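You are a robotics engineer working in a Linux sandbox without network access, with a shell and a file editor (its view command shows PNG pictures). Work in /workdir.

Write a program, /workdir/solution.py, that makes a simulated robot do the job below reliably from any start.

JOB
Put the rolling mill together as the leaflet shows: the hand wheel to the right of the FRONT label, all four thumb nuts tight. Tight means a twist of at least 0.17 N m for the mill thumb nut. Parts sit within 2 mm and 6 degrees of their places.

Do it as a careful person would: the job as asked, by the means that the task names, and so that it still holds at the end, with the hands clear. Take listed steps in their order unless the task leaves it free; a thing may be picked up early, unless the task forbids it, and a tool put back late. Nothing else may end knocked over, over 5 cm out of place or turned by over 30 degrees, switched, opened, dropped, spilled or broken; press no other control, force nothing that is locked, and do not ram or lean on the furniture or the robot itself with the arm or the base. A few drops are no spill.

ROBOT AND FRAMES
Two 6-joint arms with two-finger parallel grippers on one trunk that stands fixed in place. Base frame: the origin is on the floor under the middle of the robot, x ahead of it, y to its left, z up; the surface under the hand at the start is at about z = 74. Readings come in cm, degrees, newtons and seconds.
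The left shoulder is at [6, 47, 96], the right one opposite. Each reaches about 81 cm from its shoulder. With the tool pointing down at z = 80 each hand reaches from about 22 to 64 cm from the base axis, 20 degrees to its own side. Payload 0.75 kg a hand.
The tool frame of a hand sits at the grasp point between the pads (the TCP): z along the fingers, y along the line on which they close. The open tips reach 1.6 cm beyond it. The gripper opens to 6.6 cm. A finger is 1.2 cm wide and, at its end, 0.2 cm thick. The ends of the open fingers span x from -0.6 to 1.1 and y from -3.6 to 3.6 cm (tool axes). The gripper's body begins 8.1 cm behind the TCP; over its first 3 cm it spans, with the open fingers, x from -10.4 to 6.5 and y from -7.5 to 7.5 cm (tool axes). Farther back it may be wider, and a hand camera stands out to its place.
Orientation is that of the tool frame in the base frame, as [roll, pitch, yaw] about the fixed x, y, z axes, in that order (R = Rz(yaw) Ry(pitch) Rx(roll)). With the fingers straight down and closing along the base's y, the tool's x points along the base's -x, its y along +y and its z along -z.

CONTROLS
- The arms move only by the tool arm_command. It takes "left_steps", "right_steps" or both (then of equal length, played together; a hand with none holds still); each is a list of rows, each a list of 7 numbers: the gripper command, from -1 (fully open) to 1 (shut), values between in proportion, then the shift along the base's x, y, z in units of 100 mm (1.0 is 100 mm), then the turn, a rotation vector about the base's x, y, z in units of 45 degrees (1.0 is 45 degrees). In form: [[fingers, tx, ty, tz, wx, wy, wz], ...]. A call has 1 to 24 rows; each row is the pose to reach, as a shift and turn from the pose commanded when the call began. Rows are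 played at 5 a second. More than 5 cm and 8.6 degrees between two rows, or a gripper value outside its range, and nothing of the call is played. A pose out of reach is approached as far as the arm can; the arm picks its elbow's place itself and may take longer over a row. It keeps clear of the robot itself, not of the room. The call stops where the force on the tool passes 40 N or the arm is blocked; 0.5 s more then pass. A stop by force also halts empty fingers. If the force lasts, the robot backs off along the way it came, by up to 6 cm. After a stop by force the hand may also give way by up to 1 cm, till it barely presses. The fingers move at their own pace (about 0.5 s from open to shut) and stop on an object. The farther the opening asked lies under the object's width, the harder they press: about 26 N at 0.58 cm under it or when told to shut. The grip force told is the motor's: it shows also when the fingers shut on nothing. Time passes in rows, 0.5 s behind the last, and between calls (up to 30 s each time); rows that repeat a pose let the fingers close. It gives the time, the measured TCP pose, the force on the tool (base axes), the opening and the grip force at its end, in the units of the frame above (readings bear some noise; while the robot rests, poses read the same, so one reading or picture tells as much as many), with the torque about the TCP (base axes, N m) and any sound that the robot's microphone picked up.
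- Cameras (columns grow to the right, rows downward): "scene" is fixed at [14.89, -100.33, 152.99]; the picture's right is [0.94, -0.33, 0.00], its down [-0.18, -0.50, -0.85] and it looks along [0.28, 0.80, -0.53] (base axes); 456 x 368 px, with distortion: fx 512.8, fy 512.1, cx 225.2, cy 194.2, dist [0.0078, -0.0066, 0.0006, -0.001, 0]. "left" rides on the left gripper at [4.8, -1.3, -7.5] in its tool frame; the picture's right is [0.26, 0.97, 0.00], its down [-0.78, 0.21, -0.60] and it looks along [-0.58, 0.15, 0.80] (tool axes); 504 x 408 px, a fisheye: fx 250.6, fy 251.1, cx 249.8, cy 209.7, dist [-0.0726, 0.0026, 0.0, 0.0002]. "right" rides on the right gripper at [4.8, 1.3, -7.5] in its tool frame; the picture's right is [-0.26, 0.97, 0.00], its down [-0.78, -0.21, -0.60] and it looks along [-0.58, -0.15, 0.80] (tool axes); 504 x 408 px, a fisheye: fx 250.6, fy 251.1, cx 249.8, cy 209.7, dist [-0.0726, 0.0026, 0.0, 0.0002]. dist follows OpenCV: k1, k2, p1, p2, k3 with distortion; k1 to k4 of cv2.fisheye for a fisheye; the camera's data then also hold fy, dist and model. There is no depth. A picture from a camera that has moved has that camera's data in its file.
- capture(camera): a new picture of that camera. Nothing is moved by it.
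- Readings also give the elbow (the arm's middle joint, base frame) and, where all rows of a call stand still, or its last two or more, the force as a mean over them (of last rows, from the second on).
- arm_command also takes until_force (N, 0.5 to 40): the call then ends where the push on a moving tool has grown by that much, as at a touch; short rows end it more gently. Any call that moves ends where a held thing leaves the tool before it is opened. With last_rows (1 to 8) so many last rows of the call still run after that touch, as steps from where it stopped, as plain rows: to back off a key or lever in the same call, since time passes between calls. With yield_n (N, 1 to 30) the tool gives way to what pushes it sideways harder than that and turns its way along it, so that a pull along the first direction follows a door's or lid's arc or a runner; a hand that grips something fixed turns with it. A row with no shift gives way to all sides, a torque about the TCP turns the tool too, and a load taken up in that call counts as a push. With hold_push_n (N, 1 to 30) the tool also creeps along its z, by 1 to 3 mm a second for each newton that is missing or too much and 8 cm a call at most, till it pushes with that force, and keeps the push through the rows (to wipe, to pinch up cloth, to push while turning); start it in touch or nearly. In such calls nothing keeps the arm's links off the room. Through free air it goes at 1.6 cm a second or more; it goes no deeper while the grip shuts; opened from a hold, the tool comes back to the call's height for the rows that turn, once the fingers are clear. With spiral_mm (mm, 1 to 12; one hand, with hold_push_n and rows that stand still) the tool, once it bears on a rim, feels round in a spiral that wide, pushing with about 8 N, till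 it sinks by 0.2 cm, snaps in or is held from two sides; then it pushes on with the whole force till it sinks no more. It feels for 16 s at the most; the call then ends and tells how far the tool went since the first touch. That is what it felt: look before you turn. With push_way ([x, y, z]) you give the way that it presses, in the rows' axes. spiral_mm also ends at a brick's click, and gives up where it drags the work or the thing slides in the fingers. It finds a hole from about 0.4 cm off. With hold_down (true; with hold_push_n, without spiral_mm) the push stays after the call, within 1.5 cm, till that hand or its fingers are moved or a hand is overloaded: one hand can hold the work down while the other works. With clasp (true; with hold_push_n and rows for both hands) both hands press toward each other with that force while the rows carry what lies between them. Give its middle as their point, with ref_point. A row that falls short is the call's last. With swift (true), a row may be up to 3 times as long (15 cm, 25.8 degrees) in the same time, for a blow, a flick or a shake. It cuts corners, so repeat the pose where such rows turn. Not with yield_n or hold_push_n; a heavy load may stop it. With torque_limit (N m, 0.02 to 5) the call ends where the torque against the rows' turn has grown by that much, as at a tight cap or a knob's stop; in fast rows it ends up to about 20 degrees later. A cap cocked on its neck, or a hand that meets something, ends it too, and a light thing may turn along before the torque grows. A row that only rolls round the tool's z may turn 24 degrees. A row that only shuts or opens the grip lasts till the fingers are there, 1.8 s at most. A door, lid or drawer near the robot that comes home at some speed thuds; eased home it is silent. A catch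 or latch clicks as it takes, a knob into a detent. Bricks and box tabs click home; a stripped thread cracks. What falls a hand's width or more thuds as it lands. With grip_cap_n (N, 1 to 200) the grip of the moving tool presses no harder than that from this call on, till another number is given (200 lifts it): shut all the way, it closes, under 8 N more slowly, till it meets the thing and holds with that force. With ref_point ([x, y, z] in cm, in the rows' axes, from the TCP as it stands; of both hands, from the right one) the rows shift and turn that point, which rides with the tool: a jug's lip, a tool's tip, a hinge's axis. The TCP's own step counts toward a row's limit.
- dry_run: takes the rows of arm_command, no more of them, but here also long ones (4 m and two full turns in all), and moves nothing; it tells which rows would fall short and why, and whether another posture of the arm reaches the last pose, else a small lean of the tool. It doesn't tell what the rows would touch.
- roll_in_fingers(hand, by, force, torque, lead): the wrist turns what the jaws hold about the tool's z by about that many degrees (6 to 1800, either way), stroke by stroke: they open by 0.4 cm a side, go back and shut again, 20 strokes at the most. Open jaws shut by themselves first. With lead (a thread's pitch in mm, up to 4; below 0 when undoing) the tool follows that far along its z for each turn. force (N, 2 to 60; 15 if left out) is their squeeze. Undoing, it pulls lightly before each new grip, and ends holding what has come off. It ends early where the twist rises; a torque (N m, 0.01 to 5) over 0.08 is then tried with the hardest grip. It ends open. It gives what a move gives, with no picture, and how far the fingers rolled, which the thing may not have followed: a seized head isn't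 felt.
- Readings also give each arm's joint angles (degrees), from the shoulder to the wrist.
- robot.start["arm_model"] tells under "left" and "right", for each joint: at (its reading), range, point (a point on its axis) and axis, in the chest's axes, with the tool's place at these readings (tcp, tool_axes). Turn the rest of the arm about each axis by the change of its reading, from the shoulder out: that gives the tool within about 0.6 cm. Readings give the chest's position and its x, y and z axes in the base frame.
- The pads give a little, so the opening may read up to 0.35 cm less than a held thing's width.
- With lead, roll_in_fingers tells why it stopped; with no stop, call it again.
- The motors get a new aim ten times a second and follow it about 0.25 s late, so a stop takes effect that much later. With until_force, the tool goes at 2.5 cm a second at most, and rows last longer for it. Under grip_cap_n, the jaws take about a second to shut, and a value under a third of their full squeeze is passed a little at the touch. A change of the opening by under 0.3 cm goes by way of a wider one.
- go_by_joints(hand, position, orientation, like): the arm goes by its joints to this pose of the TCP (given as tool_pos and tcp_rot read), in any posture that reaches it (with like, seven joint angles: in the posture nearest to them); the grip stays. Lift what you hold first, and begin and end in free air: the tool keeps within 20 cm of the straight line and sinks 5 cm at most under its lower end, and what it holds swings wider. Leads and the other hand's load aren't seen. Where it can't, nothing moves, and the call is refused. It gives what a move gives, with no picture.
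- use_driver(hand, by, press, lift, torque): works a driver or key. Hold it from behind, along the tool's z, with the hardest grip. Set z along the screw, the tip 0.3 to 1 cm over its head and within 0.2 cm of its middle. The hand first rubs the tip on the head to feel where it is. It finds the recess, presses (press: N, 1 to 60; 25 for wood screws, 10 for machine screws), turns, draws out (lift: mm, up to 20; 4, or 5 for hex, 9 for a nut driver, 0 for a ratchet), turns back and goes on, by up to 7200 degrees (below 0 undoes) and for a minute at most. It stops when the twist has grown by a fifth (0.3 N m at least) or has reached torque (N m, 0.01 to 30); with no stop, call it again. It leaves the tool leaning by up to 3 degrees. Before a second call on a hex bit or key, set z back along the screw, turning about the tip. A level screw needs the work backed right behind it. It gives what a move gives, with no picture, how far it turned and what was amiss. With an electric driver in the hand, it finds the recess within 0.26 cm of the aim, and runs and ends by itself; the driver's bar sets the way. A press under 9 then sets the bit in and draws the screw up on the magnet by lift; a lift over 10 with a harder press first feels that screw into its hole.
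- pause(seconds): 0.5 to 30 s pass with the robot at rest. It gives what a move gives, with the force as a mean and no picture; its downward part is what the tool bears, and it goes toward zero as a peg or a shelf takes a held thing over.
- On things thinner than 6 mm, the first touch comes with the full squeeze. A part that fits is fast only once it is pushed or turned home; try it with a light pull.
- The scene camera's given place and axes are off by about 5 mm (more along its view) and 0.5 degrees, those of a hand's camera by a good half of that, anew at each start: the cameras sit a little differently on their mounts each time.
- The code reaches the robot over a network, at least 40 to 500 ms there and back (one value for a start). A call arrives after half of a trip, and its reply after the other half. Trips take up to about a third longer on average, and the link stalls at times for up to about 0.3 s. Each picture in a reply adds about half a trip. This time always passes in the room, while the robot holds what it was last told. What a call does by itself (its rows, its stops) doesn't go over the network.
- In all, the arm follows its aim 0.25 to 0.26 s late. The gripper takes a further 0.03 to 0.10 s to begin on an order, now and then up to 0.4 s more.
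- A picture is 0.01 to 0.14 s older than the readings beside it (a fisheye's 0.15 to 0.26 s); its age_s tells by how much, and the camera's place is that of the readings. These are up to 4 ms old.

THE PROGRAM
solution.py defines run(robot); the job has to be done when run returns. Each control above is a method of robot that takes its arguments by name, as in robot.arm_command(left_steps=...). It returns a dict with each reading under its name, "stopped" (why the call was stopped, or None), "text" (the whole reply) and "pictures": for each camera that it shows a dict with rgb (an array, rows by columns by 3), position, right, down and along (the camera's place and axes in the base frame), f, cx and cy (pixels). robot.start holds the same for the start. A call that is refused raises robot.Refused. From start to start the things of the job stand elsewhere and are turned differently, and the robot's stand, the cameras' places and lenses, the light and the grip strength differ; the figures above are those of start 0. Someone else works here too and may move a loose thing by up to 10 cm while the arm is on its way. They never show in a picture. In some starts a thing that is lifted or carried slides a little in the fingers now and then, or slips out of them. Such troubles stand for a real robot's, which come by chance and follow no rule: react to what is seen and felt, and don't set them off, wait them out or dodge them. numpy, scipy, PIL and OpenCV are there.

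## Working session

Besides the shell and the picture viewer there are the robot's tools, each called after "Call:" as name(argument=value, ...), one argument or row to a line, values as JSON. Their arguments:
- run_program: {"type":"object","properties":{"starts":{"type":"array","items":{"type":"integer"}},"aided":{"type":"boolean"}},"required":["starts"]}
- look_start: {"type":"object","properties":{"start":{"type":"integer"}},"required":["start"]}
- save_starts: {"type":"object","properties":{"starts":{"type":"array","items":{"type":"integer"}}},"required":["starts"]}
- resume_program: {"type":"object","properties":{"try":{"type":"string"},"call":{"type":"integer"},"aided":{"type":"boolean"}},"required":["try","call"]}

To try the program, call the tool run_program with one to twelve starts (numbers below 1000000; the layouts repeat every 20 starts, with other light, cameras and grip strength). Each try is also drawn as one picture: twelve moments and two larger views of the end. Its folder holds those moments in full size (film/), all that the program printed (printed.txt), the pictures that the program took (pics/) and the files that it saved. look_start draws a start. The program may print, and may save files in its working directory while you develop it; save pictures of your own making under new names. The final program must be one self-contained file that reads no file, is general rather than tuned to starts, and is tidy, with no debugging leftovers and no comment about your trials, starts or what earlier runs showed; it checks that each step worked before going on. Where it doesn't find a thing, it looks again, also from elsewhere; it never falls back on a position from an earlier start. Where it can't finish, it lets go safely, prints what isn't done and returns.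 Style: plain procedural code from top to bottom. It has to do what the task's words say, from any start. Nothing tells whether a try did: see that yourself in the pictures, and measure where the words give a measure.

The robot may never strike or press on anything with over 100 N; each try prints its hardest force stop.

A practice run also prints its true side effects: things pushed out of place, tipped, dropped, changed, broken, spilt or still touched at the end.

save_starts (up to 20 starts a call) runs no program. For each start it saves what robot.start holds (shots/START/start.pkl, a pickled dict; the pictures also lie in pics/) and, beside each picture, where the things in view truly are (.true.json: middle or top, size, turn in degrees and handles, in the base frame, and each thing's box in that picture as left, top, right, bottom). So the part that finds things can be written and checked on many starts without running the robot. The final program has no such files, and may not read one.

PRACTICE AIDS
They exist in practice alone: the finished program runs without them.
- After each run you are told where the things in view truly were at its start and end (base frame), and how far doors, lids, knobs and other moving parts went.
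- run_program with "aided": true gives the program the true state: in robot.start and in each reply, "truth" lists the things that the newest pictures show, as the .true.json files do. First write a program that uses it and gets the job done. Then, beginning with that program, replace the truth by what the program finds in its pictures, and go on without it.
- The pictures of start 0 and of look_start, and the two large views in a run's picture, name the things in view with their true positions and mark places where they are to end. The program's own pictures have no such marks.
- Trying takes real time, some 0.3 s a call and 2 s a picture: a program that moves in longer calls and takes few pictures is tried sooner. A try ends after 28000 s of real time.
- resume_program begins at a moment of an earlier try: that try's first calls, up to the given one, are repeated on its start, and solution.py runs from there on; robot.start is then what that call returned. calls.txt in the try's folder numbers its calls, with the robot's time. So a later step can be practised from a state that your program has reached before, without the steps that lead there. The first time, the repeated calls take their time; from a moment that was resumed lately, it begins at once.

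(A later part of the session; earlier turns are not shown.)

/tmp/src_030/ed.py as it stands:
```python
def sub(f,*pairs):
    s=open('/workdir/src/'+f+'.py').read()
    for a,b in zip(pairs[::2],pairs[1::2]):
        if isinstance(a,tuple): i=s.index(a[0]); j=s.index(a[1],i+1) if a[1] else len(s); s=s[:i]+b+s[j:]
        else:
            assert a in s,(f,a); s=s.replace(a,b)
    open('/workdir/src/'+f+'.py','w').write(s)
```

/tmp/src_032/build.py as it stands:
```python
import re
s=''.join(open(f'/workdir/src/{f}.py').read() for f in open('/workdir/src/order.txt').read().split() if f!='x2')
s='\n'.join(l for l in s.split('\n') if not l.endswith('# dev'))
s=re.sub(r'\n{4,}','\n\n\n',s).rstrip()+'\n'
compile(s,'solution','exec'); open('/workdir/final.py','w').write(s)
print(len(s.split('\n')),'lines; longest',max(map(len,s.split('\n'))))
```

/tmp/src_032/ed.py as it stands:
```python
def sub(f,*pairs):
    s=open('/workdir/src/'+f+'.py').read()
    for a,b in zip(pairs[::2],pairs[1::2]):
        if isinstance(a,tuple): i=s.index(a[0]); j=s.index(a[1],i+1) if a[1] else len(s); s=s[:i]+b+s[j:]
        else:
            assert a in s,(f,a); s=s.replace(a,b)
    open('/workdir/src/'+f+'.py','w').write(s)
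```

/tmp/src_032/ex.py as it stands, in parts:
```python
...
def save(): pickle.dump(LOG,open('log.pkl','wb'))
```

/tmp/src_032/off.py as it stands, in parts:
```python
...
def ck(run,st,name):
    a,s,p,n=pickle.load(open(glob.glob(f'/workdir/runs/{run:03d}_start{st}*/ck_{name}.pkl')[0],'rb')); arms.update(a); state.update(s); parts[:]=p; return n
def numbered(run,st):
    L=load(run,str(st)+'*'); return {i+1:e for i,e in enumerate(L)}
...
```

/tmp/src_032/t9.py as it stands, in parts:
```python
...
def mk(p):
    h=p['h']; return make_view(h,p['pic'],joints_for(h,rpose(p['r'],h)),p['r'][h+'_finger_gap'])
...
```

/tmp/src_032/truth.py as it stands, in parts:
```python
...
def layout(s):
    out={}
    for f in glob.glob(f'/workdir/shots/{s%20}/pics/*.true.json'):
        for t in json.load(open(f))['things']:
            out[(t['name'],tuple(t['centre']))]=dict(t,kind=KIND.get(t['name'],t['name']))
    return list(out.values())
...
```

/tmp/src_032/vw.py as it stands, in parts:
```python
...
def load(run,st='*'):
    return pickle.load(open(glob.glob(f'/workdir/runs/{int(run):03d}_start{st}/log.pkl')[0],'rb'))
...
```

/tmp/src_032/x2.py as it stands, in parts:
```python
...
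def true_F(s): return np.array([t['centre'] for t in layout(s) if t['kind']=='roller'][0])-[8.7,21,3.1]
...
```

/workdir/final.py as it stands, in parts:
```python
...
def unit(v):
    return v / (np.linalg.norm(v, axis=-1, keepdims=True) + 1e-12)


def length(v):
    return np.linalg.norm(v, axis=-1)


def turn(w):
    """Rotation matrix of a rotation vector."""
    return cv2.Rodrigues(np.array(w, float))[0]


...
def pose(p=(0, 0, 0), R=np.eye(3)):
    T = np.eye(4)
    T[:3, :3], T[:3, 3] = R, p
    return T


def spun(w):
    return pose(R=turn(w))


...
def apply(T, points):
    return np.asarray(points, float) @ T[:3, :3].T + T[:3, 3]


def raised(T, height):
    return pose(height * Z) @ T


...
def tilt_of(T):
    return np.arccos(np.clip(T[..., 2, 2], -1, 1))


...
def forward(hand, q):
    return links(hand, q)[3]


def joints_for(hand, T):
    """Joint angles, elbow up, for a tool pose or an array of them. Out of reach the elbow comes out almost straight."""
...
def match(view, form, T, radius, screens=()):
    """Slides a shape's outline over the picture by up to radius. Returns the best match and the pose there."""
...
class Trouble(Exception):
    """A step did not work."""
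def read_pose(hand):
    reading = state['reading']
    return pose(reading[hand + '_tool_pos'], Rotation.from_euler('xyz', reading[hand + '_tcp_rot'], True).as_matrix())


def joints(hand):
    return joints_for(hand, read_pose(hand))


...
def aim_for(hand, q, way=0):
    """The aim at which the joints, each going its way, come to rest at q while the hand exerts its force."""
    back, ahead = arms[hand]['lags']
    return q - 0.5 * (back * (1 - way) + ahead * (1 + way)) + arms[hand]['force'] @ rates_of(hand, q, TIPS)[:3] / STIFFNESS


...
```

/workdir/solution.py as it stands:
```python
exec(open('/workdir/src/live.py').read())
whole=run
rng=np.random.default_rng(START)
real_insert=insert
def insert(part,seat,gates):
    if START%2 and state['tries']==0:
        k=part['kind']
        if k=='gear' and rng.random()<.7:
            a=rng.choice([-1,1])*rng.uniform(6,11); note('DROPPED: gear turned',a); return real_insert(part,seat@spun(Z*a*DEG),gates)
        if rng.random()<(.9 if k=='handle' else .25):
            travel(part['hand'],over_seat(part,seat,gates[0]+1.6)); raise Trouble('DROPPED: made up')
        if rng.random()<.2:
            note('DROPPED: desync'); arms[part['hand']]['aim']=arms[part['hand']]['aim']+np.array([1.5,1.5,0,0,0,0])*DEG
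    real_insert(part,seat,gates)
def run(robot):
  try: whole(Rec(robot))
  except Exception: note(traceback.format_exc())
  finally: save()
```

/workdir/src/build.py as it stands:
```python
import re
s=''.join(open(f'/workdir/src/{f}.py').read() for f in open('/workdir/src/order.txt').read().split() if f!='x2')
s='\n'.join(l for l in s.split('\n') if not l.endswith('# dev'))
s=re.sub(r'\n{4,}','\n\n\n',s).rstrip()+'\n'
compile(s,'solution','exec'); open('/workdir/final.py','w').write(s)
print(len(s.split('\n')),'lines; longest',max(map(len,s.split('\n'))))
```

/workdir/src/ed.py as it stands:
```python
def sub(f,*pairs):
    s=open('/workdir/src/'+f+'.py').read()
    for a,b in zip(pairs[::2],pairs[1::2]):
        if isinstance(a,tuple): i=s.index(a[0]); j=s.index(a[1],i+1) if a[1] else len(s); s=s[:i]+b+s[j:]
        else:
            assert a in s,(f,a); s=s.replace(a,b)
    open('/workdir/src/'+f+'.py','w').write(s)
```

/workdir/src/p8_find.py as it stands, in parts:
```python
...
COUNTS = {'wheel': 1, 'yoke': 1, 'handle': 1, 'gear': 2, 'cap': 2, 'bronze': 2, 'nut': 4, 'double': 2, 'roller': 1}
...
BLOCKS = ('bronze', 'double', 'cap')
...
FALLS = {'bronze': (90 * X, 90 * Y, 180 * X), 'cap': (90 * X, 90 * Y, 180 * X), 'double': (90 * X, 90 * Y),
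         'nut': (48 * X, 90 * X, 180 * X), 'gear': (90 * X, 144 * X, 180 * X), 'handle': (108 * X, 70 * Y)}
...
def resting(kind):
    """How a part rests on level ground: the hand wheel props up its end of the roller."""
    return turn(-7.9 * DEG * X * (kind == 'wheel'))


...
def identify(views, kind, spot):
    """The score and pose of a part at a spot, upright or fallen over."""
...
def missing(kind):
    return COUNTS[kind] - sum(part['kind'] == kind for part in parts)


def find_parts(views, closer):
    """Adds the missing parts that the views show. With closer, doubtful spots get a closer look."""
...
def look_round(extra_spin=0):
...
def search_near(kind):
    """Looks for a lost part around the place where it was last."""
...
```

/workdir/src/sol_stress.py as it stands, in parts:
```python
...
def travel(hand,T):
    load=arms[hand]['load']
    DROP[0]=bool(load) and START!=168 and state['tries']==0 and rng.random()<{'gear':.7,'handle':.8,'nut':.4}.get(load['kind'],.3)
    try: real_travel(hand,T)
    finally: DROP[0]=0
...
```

```bash
cd /workdir; ./lg 38 201 974 1075 | cut -c1-190 | head -40; echo; ./lf 38 205 310 320 WIDE;  ./lf 38 205 420 430 WIDE; ./lf 38 205 1100 1115 WIDE
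```

```text
976 mill .49 584 [.02 .09 .01 .65 -.19 .02]
976 SEATED gear .55 156 [-.01 -.01 .02] [.55 .11] None
976 TROUBLE the gear does not sit right
981 spot mill 0 .4 [40.64 9.77 74.87 -.06 .41 3.01]
985 find gear False .14 [42.51 18.57 77.15 44.23 -91.69 -70.29]
985 find gear False .37 [49.54 6.61 77.37 6.88 -124.35 -127.45]
985 plan gear [49.54 6.61 77.47 6.88 -124.35 -127.45] cost 12.7 left seat lean 61 40 2.0 2
987 WIDE 6.12 [.14 -6.12 .23 -.65 -.23 .18] [22.9 76.83 23.92 61.7 88.68 -49.09] [-4.3, 1.8, -2.0]
989 WIDE 6.59 [.06 -6.58 .23 -.78 -.06 -.35] [22.9 76.83 23.92 61.7 88.68 -49.09] [-9.6, 4.5, -.5]
990 pick .05 [48.94 5.86 77.54 5.55 -124.85 -127.91] [.64 .1 -.7 .03 -1.06 .16]
990 TROUBLE the gear is not where it was
997 spot mill 0 .41 [40.6 9.83 74.86 .19 .43 3.11]
1001 find handle False .12 [35.99 -28.63 76.76 2.21 -24.66 170.29]
1001 find gear False .09 [41.33 .18 75.52 .64 -1.24 15.52]
1001 find gear False .04 [40.37 19.43 75.42 .12 -2.14 -.92]
1001 find gear False .29 [78.74 15.79 77.15 86.66 4.29 3.62]
1001 find gear False .08 [34.15 -30.04 75.84 20.27 -.77 13.17]
1001 below gear .24 [40.99 5.48 86.16 -4.9 .51 13.07]
1005 find gear False .15 [30.57 10.14 75.65 1.05 -.64 7.11]
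1005 find gear False .26 [61.28 -25.83 75.76 -32.32 165.03 42.84]
1005 find gear False .12 [30.13 3.24 75.49 -4.61 -4.48 -5.46]
1005 find gear False .21 [72.2 16.14 76.07 126.84 -88.22 -31.93]
1005 below gear .04 [48.81 5.83 75.07 10.2 -123.92 -124.02]
1043 find handle False .35 [35.79 -28.52 76.99 4.03 1.22 -5.9]
1043 find gear False .12 [81.77 -32.75 76.26 94.29 -108.23 -35.87]
1043 find gear False .08 [45.36 2.01 75.45 11.81 1.69 -.56]
1043 find gear False .04 [60.43 -39.95 75.45 1.08 -0. 1.33]
1043 find gear False .08 [61.1 -30.33 74.57 1.63 -9.44 14.19]
1043 find gear False .05 [81.32 -44.67 76.94 92.47 -113.56 -41.4]
1047 find gear True .05 [82.15 -32.45 75.54 -8.12 -.31 6.91]
1054 find gear True .08 [45.54 1.79 75.72 -2.03 -.59 3.02]
1054 TROUBLE a gear was not found
1061 spot mill 0 .42 [40.7 9.79 74.87 .14 .33 3.05]
1065 find gear False .12 [45.62 1.8 74.71 -.96 -2.42 10.53]
1065 find gear False .14 [40.01 19.33 77.27 108.28 4.02 2.67]
1065 below gear .49 [40.93 5.62 87.44 -.11 1.18 5.84]
1065 plan gear [40.93 5.62 87.44 -.11 1.18 5.84] cost .6 left seat lean 5 5 2.0 2
1067 pick .52 [40.98 5.67 87.49 .37 1.03 5.66] [.05 .04 .04 .47 -.17 -.17]
1073 held .39 [-.01 .03 .07 -.77 -.49 -.1] 1.93
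1075 held .35 [.01 -0. -.01 .02 .15 .01] 1.93

313 WIDE .79 [-.12 1.05 -3.28 .13 2.16 -.12] [14.56 59.01 47.09 .23 67.16 .53] [14.5, -4.2, -3.5]
314 WIDE 1.19 [.13 .74 -3.39 .01 2.16 .16] [14.51 59.06 46.82 .21 67.31 .49] [19.4, -3.5, -4.3]
315 WIDE 1.32 [-.15 .52 -3.4 -.03 2.75 -.11] [14.57 59.05 46.43 .18 67.55 .57] [-2.9, .4, -4.4]
317 WIDE 1.17 [.59 -.26 2.52 -1.25 -1.78 -.27] [14.57 59.05 46.43 .18 67.55 .57] [7.6, -1.9, -1.6]
319 WIDE 1.14 [.33 -1.64 1.3 -.94 -1.69 -.56] [15.08 56.1 48.36 -.85 69.04 .28] [15.2, -4.3, -4.9]
426 WIDE 1.22 [.01 1.37 -.38 -.03 -.14 .04] [72.41 59.55 43.01 -8.82 75.4 71.88] [.2, 2.3, -6.1]
428 WIDE 1.37 [.02 1.2 .14 .12 -.01 .06] [72.41 59.55 43.01 -8.82 75.4 71.88] [6.3, 20.3, -4.7]
1102 WIDE .72 [-0. -1.01 -.53 -.19 .23 .15] [6.41 -18.48 122.87 1.47 76.3 -3.64] [7.1, 1.2, 2.9]
1111 WIDE 1.21 [-.02 1.18 .03 -0. -.11 .09] [60.33 53.49 52.24 .21 74.87 -.23] [.7, -.8, -7.0]
1113 WIDE 1.09 [0. 1. .13 -.1 -.03 .33] [60.33 53.49 52.24 .21 74.87 -.23] [-.6, 1.1, -7.3]
```

```bash
cd /workdir; ./lg 38 205 305 345 | cut -c1-130 | head -30; echo; ./lf 38 203 95 112 "pick|find|below|TROU"; echo; ./lf 38 203 636 700 "pick|find|below|TROU|down|plan"; echo;  ./lf 38 205 68 80 "pick|find|below|TROU"; echo; ./lf 38 206 98 112 "pick|find|below|TROU"; echo; ./lf 38 201 0 75 "find handle"
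```

```text
305 mill .59 284 [-.05 -.05 -.05 -.05 .11 -.08]
305 SEATED double .60 85 [-.03 -.03 .04] [.6 .14 .37] None
305 CHECKPOINT 5 cpu 44 clock 471.8
305 plan double [63.69 31.99 75.89 18.65 14.86 74.59] cost 8.2 left [55.24 15.95 76.33 0. 0. 0.] lean 8 30 3.0 8
308 pick .71 [63.64 32.02 76. 19.45 15.5 75.26] [.01 .09 .08 .92 .15 .73]
313 WIDE .79 [-.12 1.05 -3.28 .13 2.16 -.12] [14.56 59.01 47.09 .23 67.16 .53] [14.5, -4.2, -3.5]
314 WIDE 1.19 [.13 .74 -3.39 .01 2.16 .16] [14.51 59.06 46.82 .21 67.31 .49] [19.4, -3.5, -4.3]
315 WIDE 1.32 [-.15 .52 -3.4 -.03 2.75 -.11] [14.57 59.05 46.43 .18 67.55 .57] [-2.9, .4, -4.4]
317 WIDE 1.17 [.59 -.26 2.52 -1.25 -1.78 -.27] [14.57 59.05 46.43 .18 67.55 .57] [7.6, -1.9, -1.6]
319 WIDE 1.14 [.33 -1.64 1.3 -.94 -1.69 -.56] [15.08 56.1 48.36 -.85 69.04 .28] [15.2, -4.3, -4.9]
320 held .61 [-.05 .04 -.03 -.1 .32 -2.64] 3.29
323 down [-.09 -.14 .13 .44 -.58 -.38]
325 plan double [55.16 15.8 76.33 0. 0. 0.] cost 1.2 left seat lean 0 0 2.45 3
327 pick .66 [55.1 15.57 76.37 .24 .07 -.63] [-.06 -.24 .04 .24 .07 -.63]
337 held .59 [.11 0. -.03 .3 1.06 -.01] 2.45
340 held .66 [.01 0. .01 -.35 -1.79 .04] 2.45
340 mill .54 246 [.03 -.06 -0. -.25 0. .03]
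340 line [-.27 .29 6.96] [1.15 -1.3 .09]
340 room -.08
342 held .69 [0. 0. 0. .03 .26 -.01] 2.45
342 mill .56 233 [-0. .01 .05 -.17 -.07 .07]
342 line [-.06 .09 6.12] [.5 .22 .13]
342 room -.08
343 lower 5.80 [-.16 -.02 5.64] [.7, -2.3, 2.3] 2.45

102 pick .03 [39.42 4.94 75.5 -.01 -.03 -1.] [.02 -.07 0. -.01 -.03 .03]
102 TROUBLE the nut is not where it was

640 TROUBLE DROPPED: made up
645 down [.01 .06 .03 .14 -.08 .08]
653 plan nut [39.8 -8.63 75.52 .78 -.5 -.25] cost 1.4 right seat lean 16 15 2.35 2
656 pick .73 [39.79 -8.58 75.56 1.17 -.89 -.05] [-.01 .05 .03 .4 -.39 .21]
679 plan nut [49.31 38.26 75.78 9.16 45.81 158.04] cost .8 left seat lean 28 5 2.35 2
683 pick .04 [49.68 38.56 75.77 9.6 45.7 157.45] [-.27 -.33 .21 .05 -.47 -.47]
683 TROUBLE the nut is not where it was
689 find nut False .08 [33.57 44.3 75.79 51.63 -43.13 -67.59]
689 find nut False .17 [31.9 49. 75.65 41.17 -42.75 -83.14]
689 find nut False .19 [41.18 34.07 75.21 61.65 -.21 .35]
689 find nut False .19 [37.05 34.07 75.24 61.49 4.61 -7.79]
689 find nut False .23 [57.01 19.18 75.88 50.34 92.68 92.62]
689 below nut .03 [48.77 38.38 73.86 10.83 46.77 157.26]

71 pick .02 [35.23 8.35 75.5 -0. .01 .19] [.08 .1 0. -0. .01 .11]
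71 TROUBLE the nut is not where it was

102 pick .02 [39.05 -2.83 75.48 .07 -.18 -4.2] [-.89 -.29 -.02 .08 -.18 .06]
102 TROUBLE the nut is not where it was

56 find handle False .24 [35.81 -28.74 76.82 2.06 -2.23 166.27]
61 find handle True .2 [35.85 -28.81 76.98 2.18 -2.53 169.5]
```

```bash
cd /workdir; ./lf 38 203 103 135 "find|below|TROU|plan"; ./lf 38 203 690 750 "find|below|TROU|plan"|head -8; echo;  ./lf 38 205 72 95 "find|below|TROU"; echo; ./lf 38 206 103 125 "find|below|TROU"; echo; grep -h "find " runs/03[458]_*/out.txt | awk '{k=$4; c=$5; s=$6; if (s>0.3) print k, s}' | sort | awk '{a[$1]=a[$1] " " substr($2,3,2)} END{for(k in a) print k, substr(a[k],1,150)}'
```

```text
113 find nut False .12 [35. 26.4 75.66 66.57 70.97 72.62]
113 find nut False .38 [49.31 38.26 75.78 9.16 45.81 158.04]
113 plan bronze [48.17 21.5 75.58 0. 0. 120.] cost 5.7 left [48.07 21.39 75.58 0. 0. 120.] lean 0 0 2.45 5
126 plan nut [38.2 14.01 75.5 0. -0. -.99] cost 5.5 left [36.9 30.39 75.5 0. 0. 30.] lean 0 0 2.35 18
727 find nut False .36 [33.01 12.63 75.09 70.03 -66.57 -69.24]
727 plan nut [33.01 12.63 75.19 70.03 -66.57 -69.24] cost 10.1 left seat lean 49 39 2.35 2

82 find nut False .67 [34.05 18.23 75.3 5.83 -1.19 -1.87]

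117 find nut False .2 [34.16 25.07 75. 1.07 -6.29 -.08]
117 find nut False .63 [46.87 -7.47 75.49 -.81 -.68 .41]

yoke  31 38 41 46 59 6 64 64 65 66 67 67 68 68 69 7 7 71 72 72 74 76 77
cap  38 45 45 48 51 51 53 53 53 53 53 55 55 55 55 56 56 56 57 57 57 57 58 58 58 58 59 59 59 59 6 6 61 61 61 62 62 63 64 65 65 66 66 67 68
wheel  33 35 36 38 39 4 41 46 47 47 48 48 48 49 49 5 5 5 5 51 51 51 52 52
nut  31 31 35 36 36 37 37 37 38 38 38 38 39 39 39 4 42 43 44 44 45 46 47 47 48 48 48 5 5 51 51 51 51 52 52 53 53 54 54 54 54 55 55 55 55 55 55 56 56 56 56
bronze  36 41 42 43 45 47 47 48 48 48 48 49 49 5 5 5 5 5 51 51 51 51 52 52 52 52 52 53 53 53 53 54 54 55 55 56 56 58 6 61 62 63 65 66 71
gear  32 33 33 35 35 36 37 37 37 37 37 37 38 4 4 41 41 41 41 41 42 42 42 42 42 43 43 44 44 45 46 46 47 47 47 48 49 49 49 5 5 51 51 51 53 56
roller  45 45 46 46 46 46 47 47 47 47 48 48 5 51 51 51 51 51 51 51 52 54
double  32 35 36 36 37 41 41 42 42 44 44 44 45 46 46 46 46 47 47 47 47 48 48 48 49 5 5 5 5 51 52 52 52 54 54 54 54 55 55 56 56 57 57 58 59 61 64
handle  33 34 35 35 36 4 42 46 47 48 49 5 5 51 52 52 52 54 54 55 56 56 57 58 59 59 6 6
```

```bash
cd /workdir; ./lg 38 203 727 756 | cut -c1-120 | head -12; cat src/show.py | head -30; cat src/off.py; python3 - <<'E'
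import pickle,numpy as np
from PIL import Image
L=pickle.load(open('/workdir/runs/038_start203/log.pkl','rb'))
ks=[i for i,e in enumerate(L) if e['kind']=='pic' and 100<=i<114]
print(ks)
W=Image.new('RGB',(1008,408))
for j,k in enumerate(ks[-2:]): W.paste(Image.fromarray(L[k]['pic']['rgb']),(504*j,0))
W.save('/workdir/v/a.png')
E
```

```text
727 find nut False .36 [33.01 12.63 75.09 70.03 -66.57 -69.24]
727 plan nut [33.01 12.63 75.19 70.03 -66.57 -69.24] cost 10.1 left seat lean 49 39 2.35 2
730 pick .65 [32.73 12.85 75.21 70.37 -66.69 -68.47] [-.23 .01 .27 .44 .47 .29]
737 held .49 [.04 -.01 .03 .31 2.19 .56] 2.28
740 held .56 [-.01 -.01 0. -.04 -2.15 .81] 2.28
740 mill .53 281 [-.03 .31 -.01 .67 .03 .06]
740 line [-.18 .02 2.29] [-2.41 .88 -.8]
740 room .79
742 held .53 [-.01 0. -0. -.26 -.66 .05] 2.28
742 mill .50 277 [.02 .05 -.02 .1 -.02 -.04]
742 line [-.16 .17 1.24] [-.23 .61 -.27]
742 room .80
# show.py RUN START "call numbers" [size] [crop margin]
from dev import *
D=pickle.load(open(glob.glob(f'/workdir/runs/{int(sys.argv[1]):03d}_start{sys.argv[2]}*/draw.pkl')[0],'rb')); G={}
for v,r in D: G.setdefault(v['n'],(v,[]))[1].append(r)
ix=[max(k for k in G if k<=i) for i in eval('['+sys.argv[3]+']')]; size=int(sys.argv[4]) if len(sys.argv)>4 else 400
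sheet([draw(*G[i],crop=int(sys.argv[5]) if len(sys.argv)>5 else 15,size=size) for i in ix],min(len(ix),1600//size),'a.png',ix)
from t9 import *
import dev
dev.brief=brief; dev.BASE=[0]; dev.LOG=[]
def ck(run,st,name):
    a,s,p,n=pickle.load(open(glob.glob(f'/workdir/runs/{run:03d}_start{st}*/ck_{name}.pkl')[0],'rb')); arms.update(a); state.update(s); parts[:]=p; return n
def numbered(run,st):
    L=load(run,str(st)+'*'); return {i+1:e for i,e in enumerate(L)}
def moves(run,st,base,a,b,h='left'):
    L=numbered(run,st)
    for n in range(a,b+1):
        e=L[n-base]; r=e['r']
        if e['kind']=='move': print(n,r['clock'],len(e['k'].get(h+'_steps',[])),r[h+'_tool_pos'],r[h+'_force'],r[h+'_wrist_torque'],r[h+'_finger_gap'],r[h+'_finger_force'],r[h+'_joint angles'][-1])
def aims_of(L):
    cmd={'left':None,'right':None}; out=[]
    for n,e in L.items():
        if e['kind']!='move': continue
        k,r=e['k'],e['r']
        if e['name']=='go_by_joints': cmd[k['hand']]=pose(k['position'],Rotation.from_euler('xyz',k['orientation'],True).as_matrix()); continue
        h='left' if 'left_steps' in k else 'right'
        if r['stopped'] or 'out of reach' in r['text']: cmd[h]=None
        if cmd[h] is None: continue
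        row=np.array(k[h+'_steps'][-1]); cmd[h]=pose(cmd[h][:3,3]+10*row[1:4],turn(row[4:]*45*DEG)@cmd[h][:3,:3])
        state['reading']=r; out.append((n,h,joints_for(h,cmd[h]),joints(h),np.r_[r[h+'_force'],100*np.array(r[h+'_wrist_torque'])],r[h+'_finger_gap'],r[h+'_finger_force']))
    return out
[101, 105, 108, 110, 112]
```

View /workdir/v/a.png

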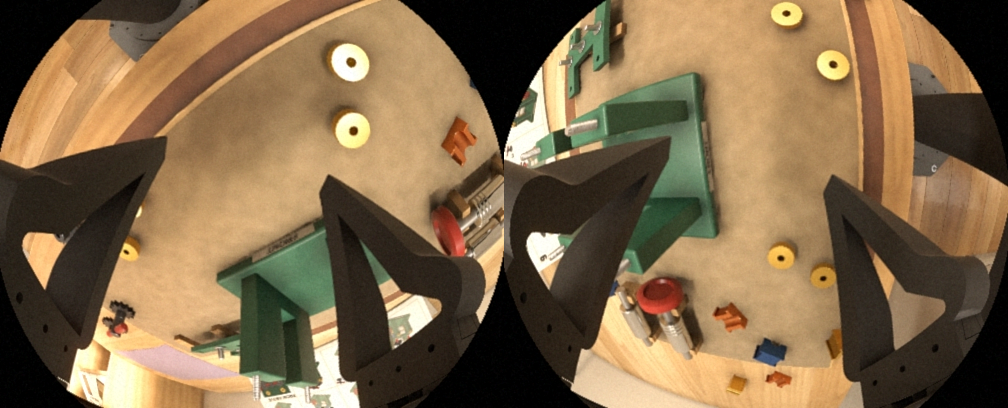

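```bash
cd /workdir/src; cat > e1.py <<'E'
from ed import sub
sub('p5_motion', '''    """In free air, commands a known pose again."""
    arm = arms[hand]
    if not arm['sure']:
        aim = np.clip(aim_for(hand, joints(hand)), AIM_LOW, AIM_HIGH)
''', '''    """In free air, commands a known pose again. An arm that is stretched straight is drawn in a little."""
    arm, T = arms[hand], read_pose(hand)
    straight = state['reading'][hand + '_joint angles'][3] < 16
    if straight or not arm['sure']:
        inward = 4.0 * straight * unit((SHOULDER[hand] - T[:3, 3]) * [1, 1, 0])
        aim = np.clip(aim_for(hand, joints_for(hand, pose(inward) @ T)), AIM_LOW, AIM_HIGH)
''')
sub('p8_find', '''        for spot in spots[:missing(kind) + (1 if closer else 4)]:
''', '''        spots, least = spots[:missing(kind) + 4], 0.46 if kind in state['last seen'] else 0.33
        if closer:
            spots, least = sorted(spots, key=lambda spot: -identify(views, kind, spot)[0])[:missing(kind) + 2], 0.28
        for spot in spots:
''', "if score > (0.28 if closer else 0.33) and", "if score > least and",
'''    leans = [np.eye(3)] + [turn(20 * DEG * w) for w in (X, -X, Y, -Y) if kind in BLOCKS] + [resting(kind)] * (kind == 'wheel')
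''', '''    leans = [np.eye(3)] + [resting(kind)] * (kind == 'wheel')
    leans += [turn((20 if kind in BLOCKS else 14) * DEG * w) for w in (X, -X, Y, -Y) if kind in FALLS]
''',
'''    find_parts(views, False)
    find_parts(views, True)


def find_below''', '''    find_parts(views, False)
    find_parts(views, True)
    search_bench()


def find_below''',
'''                find_below(views, kind, [T] + [top] * (top is not T))
''', '''                find_below(views, kind, [T] + [top] * (top is not T))
    if missing(kind):
        find_parts(views, True)
''',
('def search_bench(kind):', None), '''def search_bench():
    """Looks over the whole bench again if a part is missing."""
    if parts and any(map(missing, COUNTS)):
        views = look_round(10 * (state['troubles'] % 4) - 20)
        find_parts(views, False)
        find_parts(views, True)


''',
'''    tries = [match(views[0], SHAPES[kind], inv(camera) @ raised(T, -drop), 1.0, screens)
             for T in tops for drop''', '''    tries = [match(views[0], SHAPES[kind], inv(camera) @ raised(T, -drop), 1.0, screens)
             for T in with_teeth_turned(kind, tops) for drop''')
sub('p7_sight', '''    starts += [start @ spun(Z * s * 7.5 * DEG) for start in starts for s in (1, -1) if kind == 'gear']
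''', '', '''    starts = [seen] + [match(view, form, seen, radius, screens)[1]] if radius else [seen]
''', '''    starts = with_teeth_turned(kind, [seen, match(view, form, seen, radius, screens)[1]] if radius else [seen])
''', 'def locate(', '''def with_teeth_turned(kind, guesses):
    """Guessed poses, and for a gear also those a third of a tooth to either side."""
    return [T @ spun(Z * angle * DEG) for T in guesses for angle in ((0, -7.5, 7.5) if kind == 'gear' else (0,))]


def locate(''')
sub('pa_steps', '''        search_bench(kind)
''', '''        raise Trouble(f'a {kind} was not found')
''')
sub('pb_run', '''        search_near(kind)
''', '''        search_near(kind)
    search_bench()
''')
E
tail -12 p8_find.py; python3 e1.py; tail -22 p8_find.py; cat t9.py | head -20; cat truth.py | head -20
```

```text
            views.append(look_at(point, radius + 4, views))
            find_parts(views, False)
            if missing(kind):
                find_below(views, kind, [T] + [top] * (top is not T))


def search_bench(kind):
    views = look_round(-20)
    find_parts(views, False)
    find_parts(views, True)
    if missing(kind):
        raise Trouble(f'a {kind} was not found')
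               key=lambda seat: length((seat - T)[:3, 3]))
    places = [(raised(seat, 3), BOARD + 11)] * int(length((T - state['work'])[:2, 3]) < 12) + [(T, BOARD)]
    for top, height in places:
        if missing(kind):
            point, radius = np.r_[top[:2, 3], height], 2 + SIGNS[kind][2] + state['troubles'] % 3
            views = [look_at(point, radius)]
            views.append(look_at(point, radius + 4, views))
            find_parts(views, False)
            if missing(kind):
                find_below(views, kind, [T] + [top] * (top is not T))
    if missing(kind):
        find_parts(views, True)


def search_bench():
    """Looks over the whole bench again if a part is missing."""
    if parts and any(map(missing, COUNTS)):
        views = look_round(10 * (state['troubles'] % 4) - 20)
        find_parts(views, False)
        find_parts(views, True)


from dev import *
exec(open('x2.py').read())
STARTS=(100,101,103,104,107,109,110,111,134,117,118,122)
CAL=pickle.load(open('cal14.pkl','rb'))
def mk(p):
    h=p['h']; return make_view(h,p['pic'],joints_for(h,rpose(p['r'],h)),p['r'][h+'_finger_gap'])
if __name__=='__main__':
  out={}; col=[]
  for s in STARTS:
    P=pics(14,s)
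    for h in SIDE: arms[h]={'error':np.zeros(9),'eye':CAL[s]['arms'][h]['eye']}
    V=[mk(p) for p in P if p['tag']=='survey']; M=pose(true_F(s)); S=[]
    for v in [V[i] for i in (4,13,2,11,3,12,5,14,6,15,7,16,8,17,1,10)]:
        r=locate(v,'frame',M,slack_of(1.5,4),2.4)
        if r['score']>.35 and r['count']>40:
            S.append((v['hand'],v['q'],inv(tool_at(v['hand'],v['q']))@r['pose'],r['slack'])); M=calibrate_arms(S,M)
    fr=[dict(kind='frame',pose=M)]; found=[]; dz=[]
    for p in P:
        if p['tag'][0]!='close': continue
        t=min(layout(s),key=lambda t:length(true_pose(t)[:3,3]-p['tag'][2])); k=t['kind']; G=M@pose(-true_F(s))@true_pose(t); tl=t['tilt']*(k not in('wheel','roller'))
import json,glob,numpy as np
KIND={'bronze bearing block':'bronze','hand wheel roller':'wheel','double bearing block':'double','plain roller':'roller','blue bearing cap':'cap','mill yoke':'yoke','adjusting gear':'gear','gap handle':'handle','mill thumb nut':'nut','mill frame':'frame'}
def layout(s):
    out={}
    for f in glob.glob(f'/workdir/shots/{s%20}/pics/*.true.json'):
        for t in json.load(open(f))['things']:
            out[(t['name'],tuple(t['centre']))]=dict(t,kind=KIND.get(t['name'],t['name']))
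    return list(out.values())
if __name__=='__main__':
    import cv2
    im=np.full((700,1300,3),255,np.uint8)
    col=dict(bronze=(0,80,200),double=(0,200,230),cap=(200,60,0),yoke=(0,140,0),gear=(60,60,60),handle=(0,0,255),nut=(200,0,200),wheel=(150,150,255),roller=(180,180,180))
    px=lambda p:(int(700-p[1]*10),int(850-p[0]*10))
    for s in range(20):
        L=layout(s)
        if len(L)!=16: print(s,len(L),[t['kind'] for t in L])
        for t in L:
            cv2.circle(im,px(t['centre']),6,col.get(t['kind'],(0,0,0)),-1 if t['tilt']<4 or t['kind'] in('wheel','roller') else 2); cv2.putText(im,str(s),tuple(np.add(px(t['centre']),(6,4)).tolist()),0,.33,(0,0,0))
    for y in (47,-47):
        for r in (58.5,66,72): cv2.circle(im,px((6,y)),int(r*10),(0,0,0),1)
```

```bash
cd /workdir/src; cat > e1.py <<'E'
from ed import sub
sub('p5_motion', ('''    arm, T = arms[hand], read_pose(hand)
    straight''', '''        T = forward(hand, aim)'''), '''    arm, T = arms[hand], read_pose(hand)
    if not arm['sure']:
        if state['reading'][hand + '_joint angles'][3] < 13:
            T = pose(4 * unit((SHOULDER[hand] - T[:3, 3]) * [1, 1, 0])) @ T
        aim = np.clip(aim_for(hand, joints_for(hand, T)), AIM_LOW, AIM_HIGH)
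''')
E
python3 e1.py; cat > t41.py <<'E'
from off import *
import time
for d in sorted(glob.glob('/workdir/runs/03[2458]_start*'))[int(sys.argv[1])::2]:
    run,st=int(d.split('/')[-1][:3]),int(d.split('start')[-1])
    if not glob.glob(d+'/ck_0.pkl'): continue
    n=ck(run,st,0); L=numbered(run,st); P=[e for k,e in L.items() if k<=n and e['kind']=='pic']; del L
    if len(P)>40: continue
    V=[mk(p) for p in P[6:24]]; del parts[2:]; state['last seen']={}
    t=time.process_time(); find_parts(V,False); out=[]
    G=state['home']@pose(-true_F(st))
    for tr in layout(st):
        if tr['kind'] not in COUNTS: continue
        c=apply(G,tr['centre']); m=[p for p in parts if p['kind']==tr['kind'] and length(p['pose'][:3,3]-c)<1.5]
        if not m: out.append('MISS '+tr['kind'])
        elif abs(tilt_of(m[0]['pose'])/DEG-tr['tilt'])>8 and tr['kind'] not in ROLLERS: out.append('%s tilt %.0f/%.0f'%(tr['kind'],tilt_of(m[0]['pose'])/DEG,tr['tilt']))
    print(run,st,'pics',len(P),'found',len(parts)-2,'%.0fs'%(time.process_time()-t),out,flush=True)
E
export OMP_NUM_THREADS=1 OPENBLAS_NUM_THREADS=1; (python3 t41.py 0 | grep pics > /tmp/a0 2>&1 &  python3 t41.py 1 | grep pics > /tmp/a1 2>&1; wait); cat /tmp/a0 /tmp/a1
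```

```text
32 142 pics 27 found 15 12s ['MISS gear']
32 148 pics 25 found 16 8s []
32 153 pics 25 found 16 9s []
34 158 pics 27 found 15 13s ['MISS bronze']
34 175 pics 25 found 16 10s []
34 177 pics 25 found 16 10s ['MISS wheel']
35 166 pics 35 found 13 10s ['MISS gear', 'MISS gear', 'MISS nut']
35 169 pics 25 found 16 9s []
35 184 pics 25 found 16 10s []
38 200 pics 25 found 16 7s []
38 203 pics 25 found 16 8s []
38 205 pics 25 found 16 8s []
32 147 pics 25 found 16 10s []
32 151 pics 27 found 15 9s ['MISS gear']
32 154 pics 27 found 15 11s ['MISS gear']
34 163 pics 25 found 16 10s []
34 169 pics 25 found 16 8s []
34 176 pics 27 found 15 11s ['MISS gear']
34 179 pics 25 found 16 9s []
35 168 pics 27 found 15 9s ['MISS double']
35 180 pics 25 found 16 8s []
35 185 pics 25 found 16 9s []
38 201 pics 27 found 16 8s []
38 206 pics 25 found 16 9s []
```

```bash
cd /workdir/src; python3 build.py; sed 's/START!=168/START%4==1/' sol_stress.py > sol_mix.py; cp sol_mix.py ../solution.py
```

```text
2090 lines; longest 135
```

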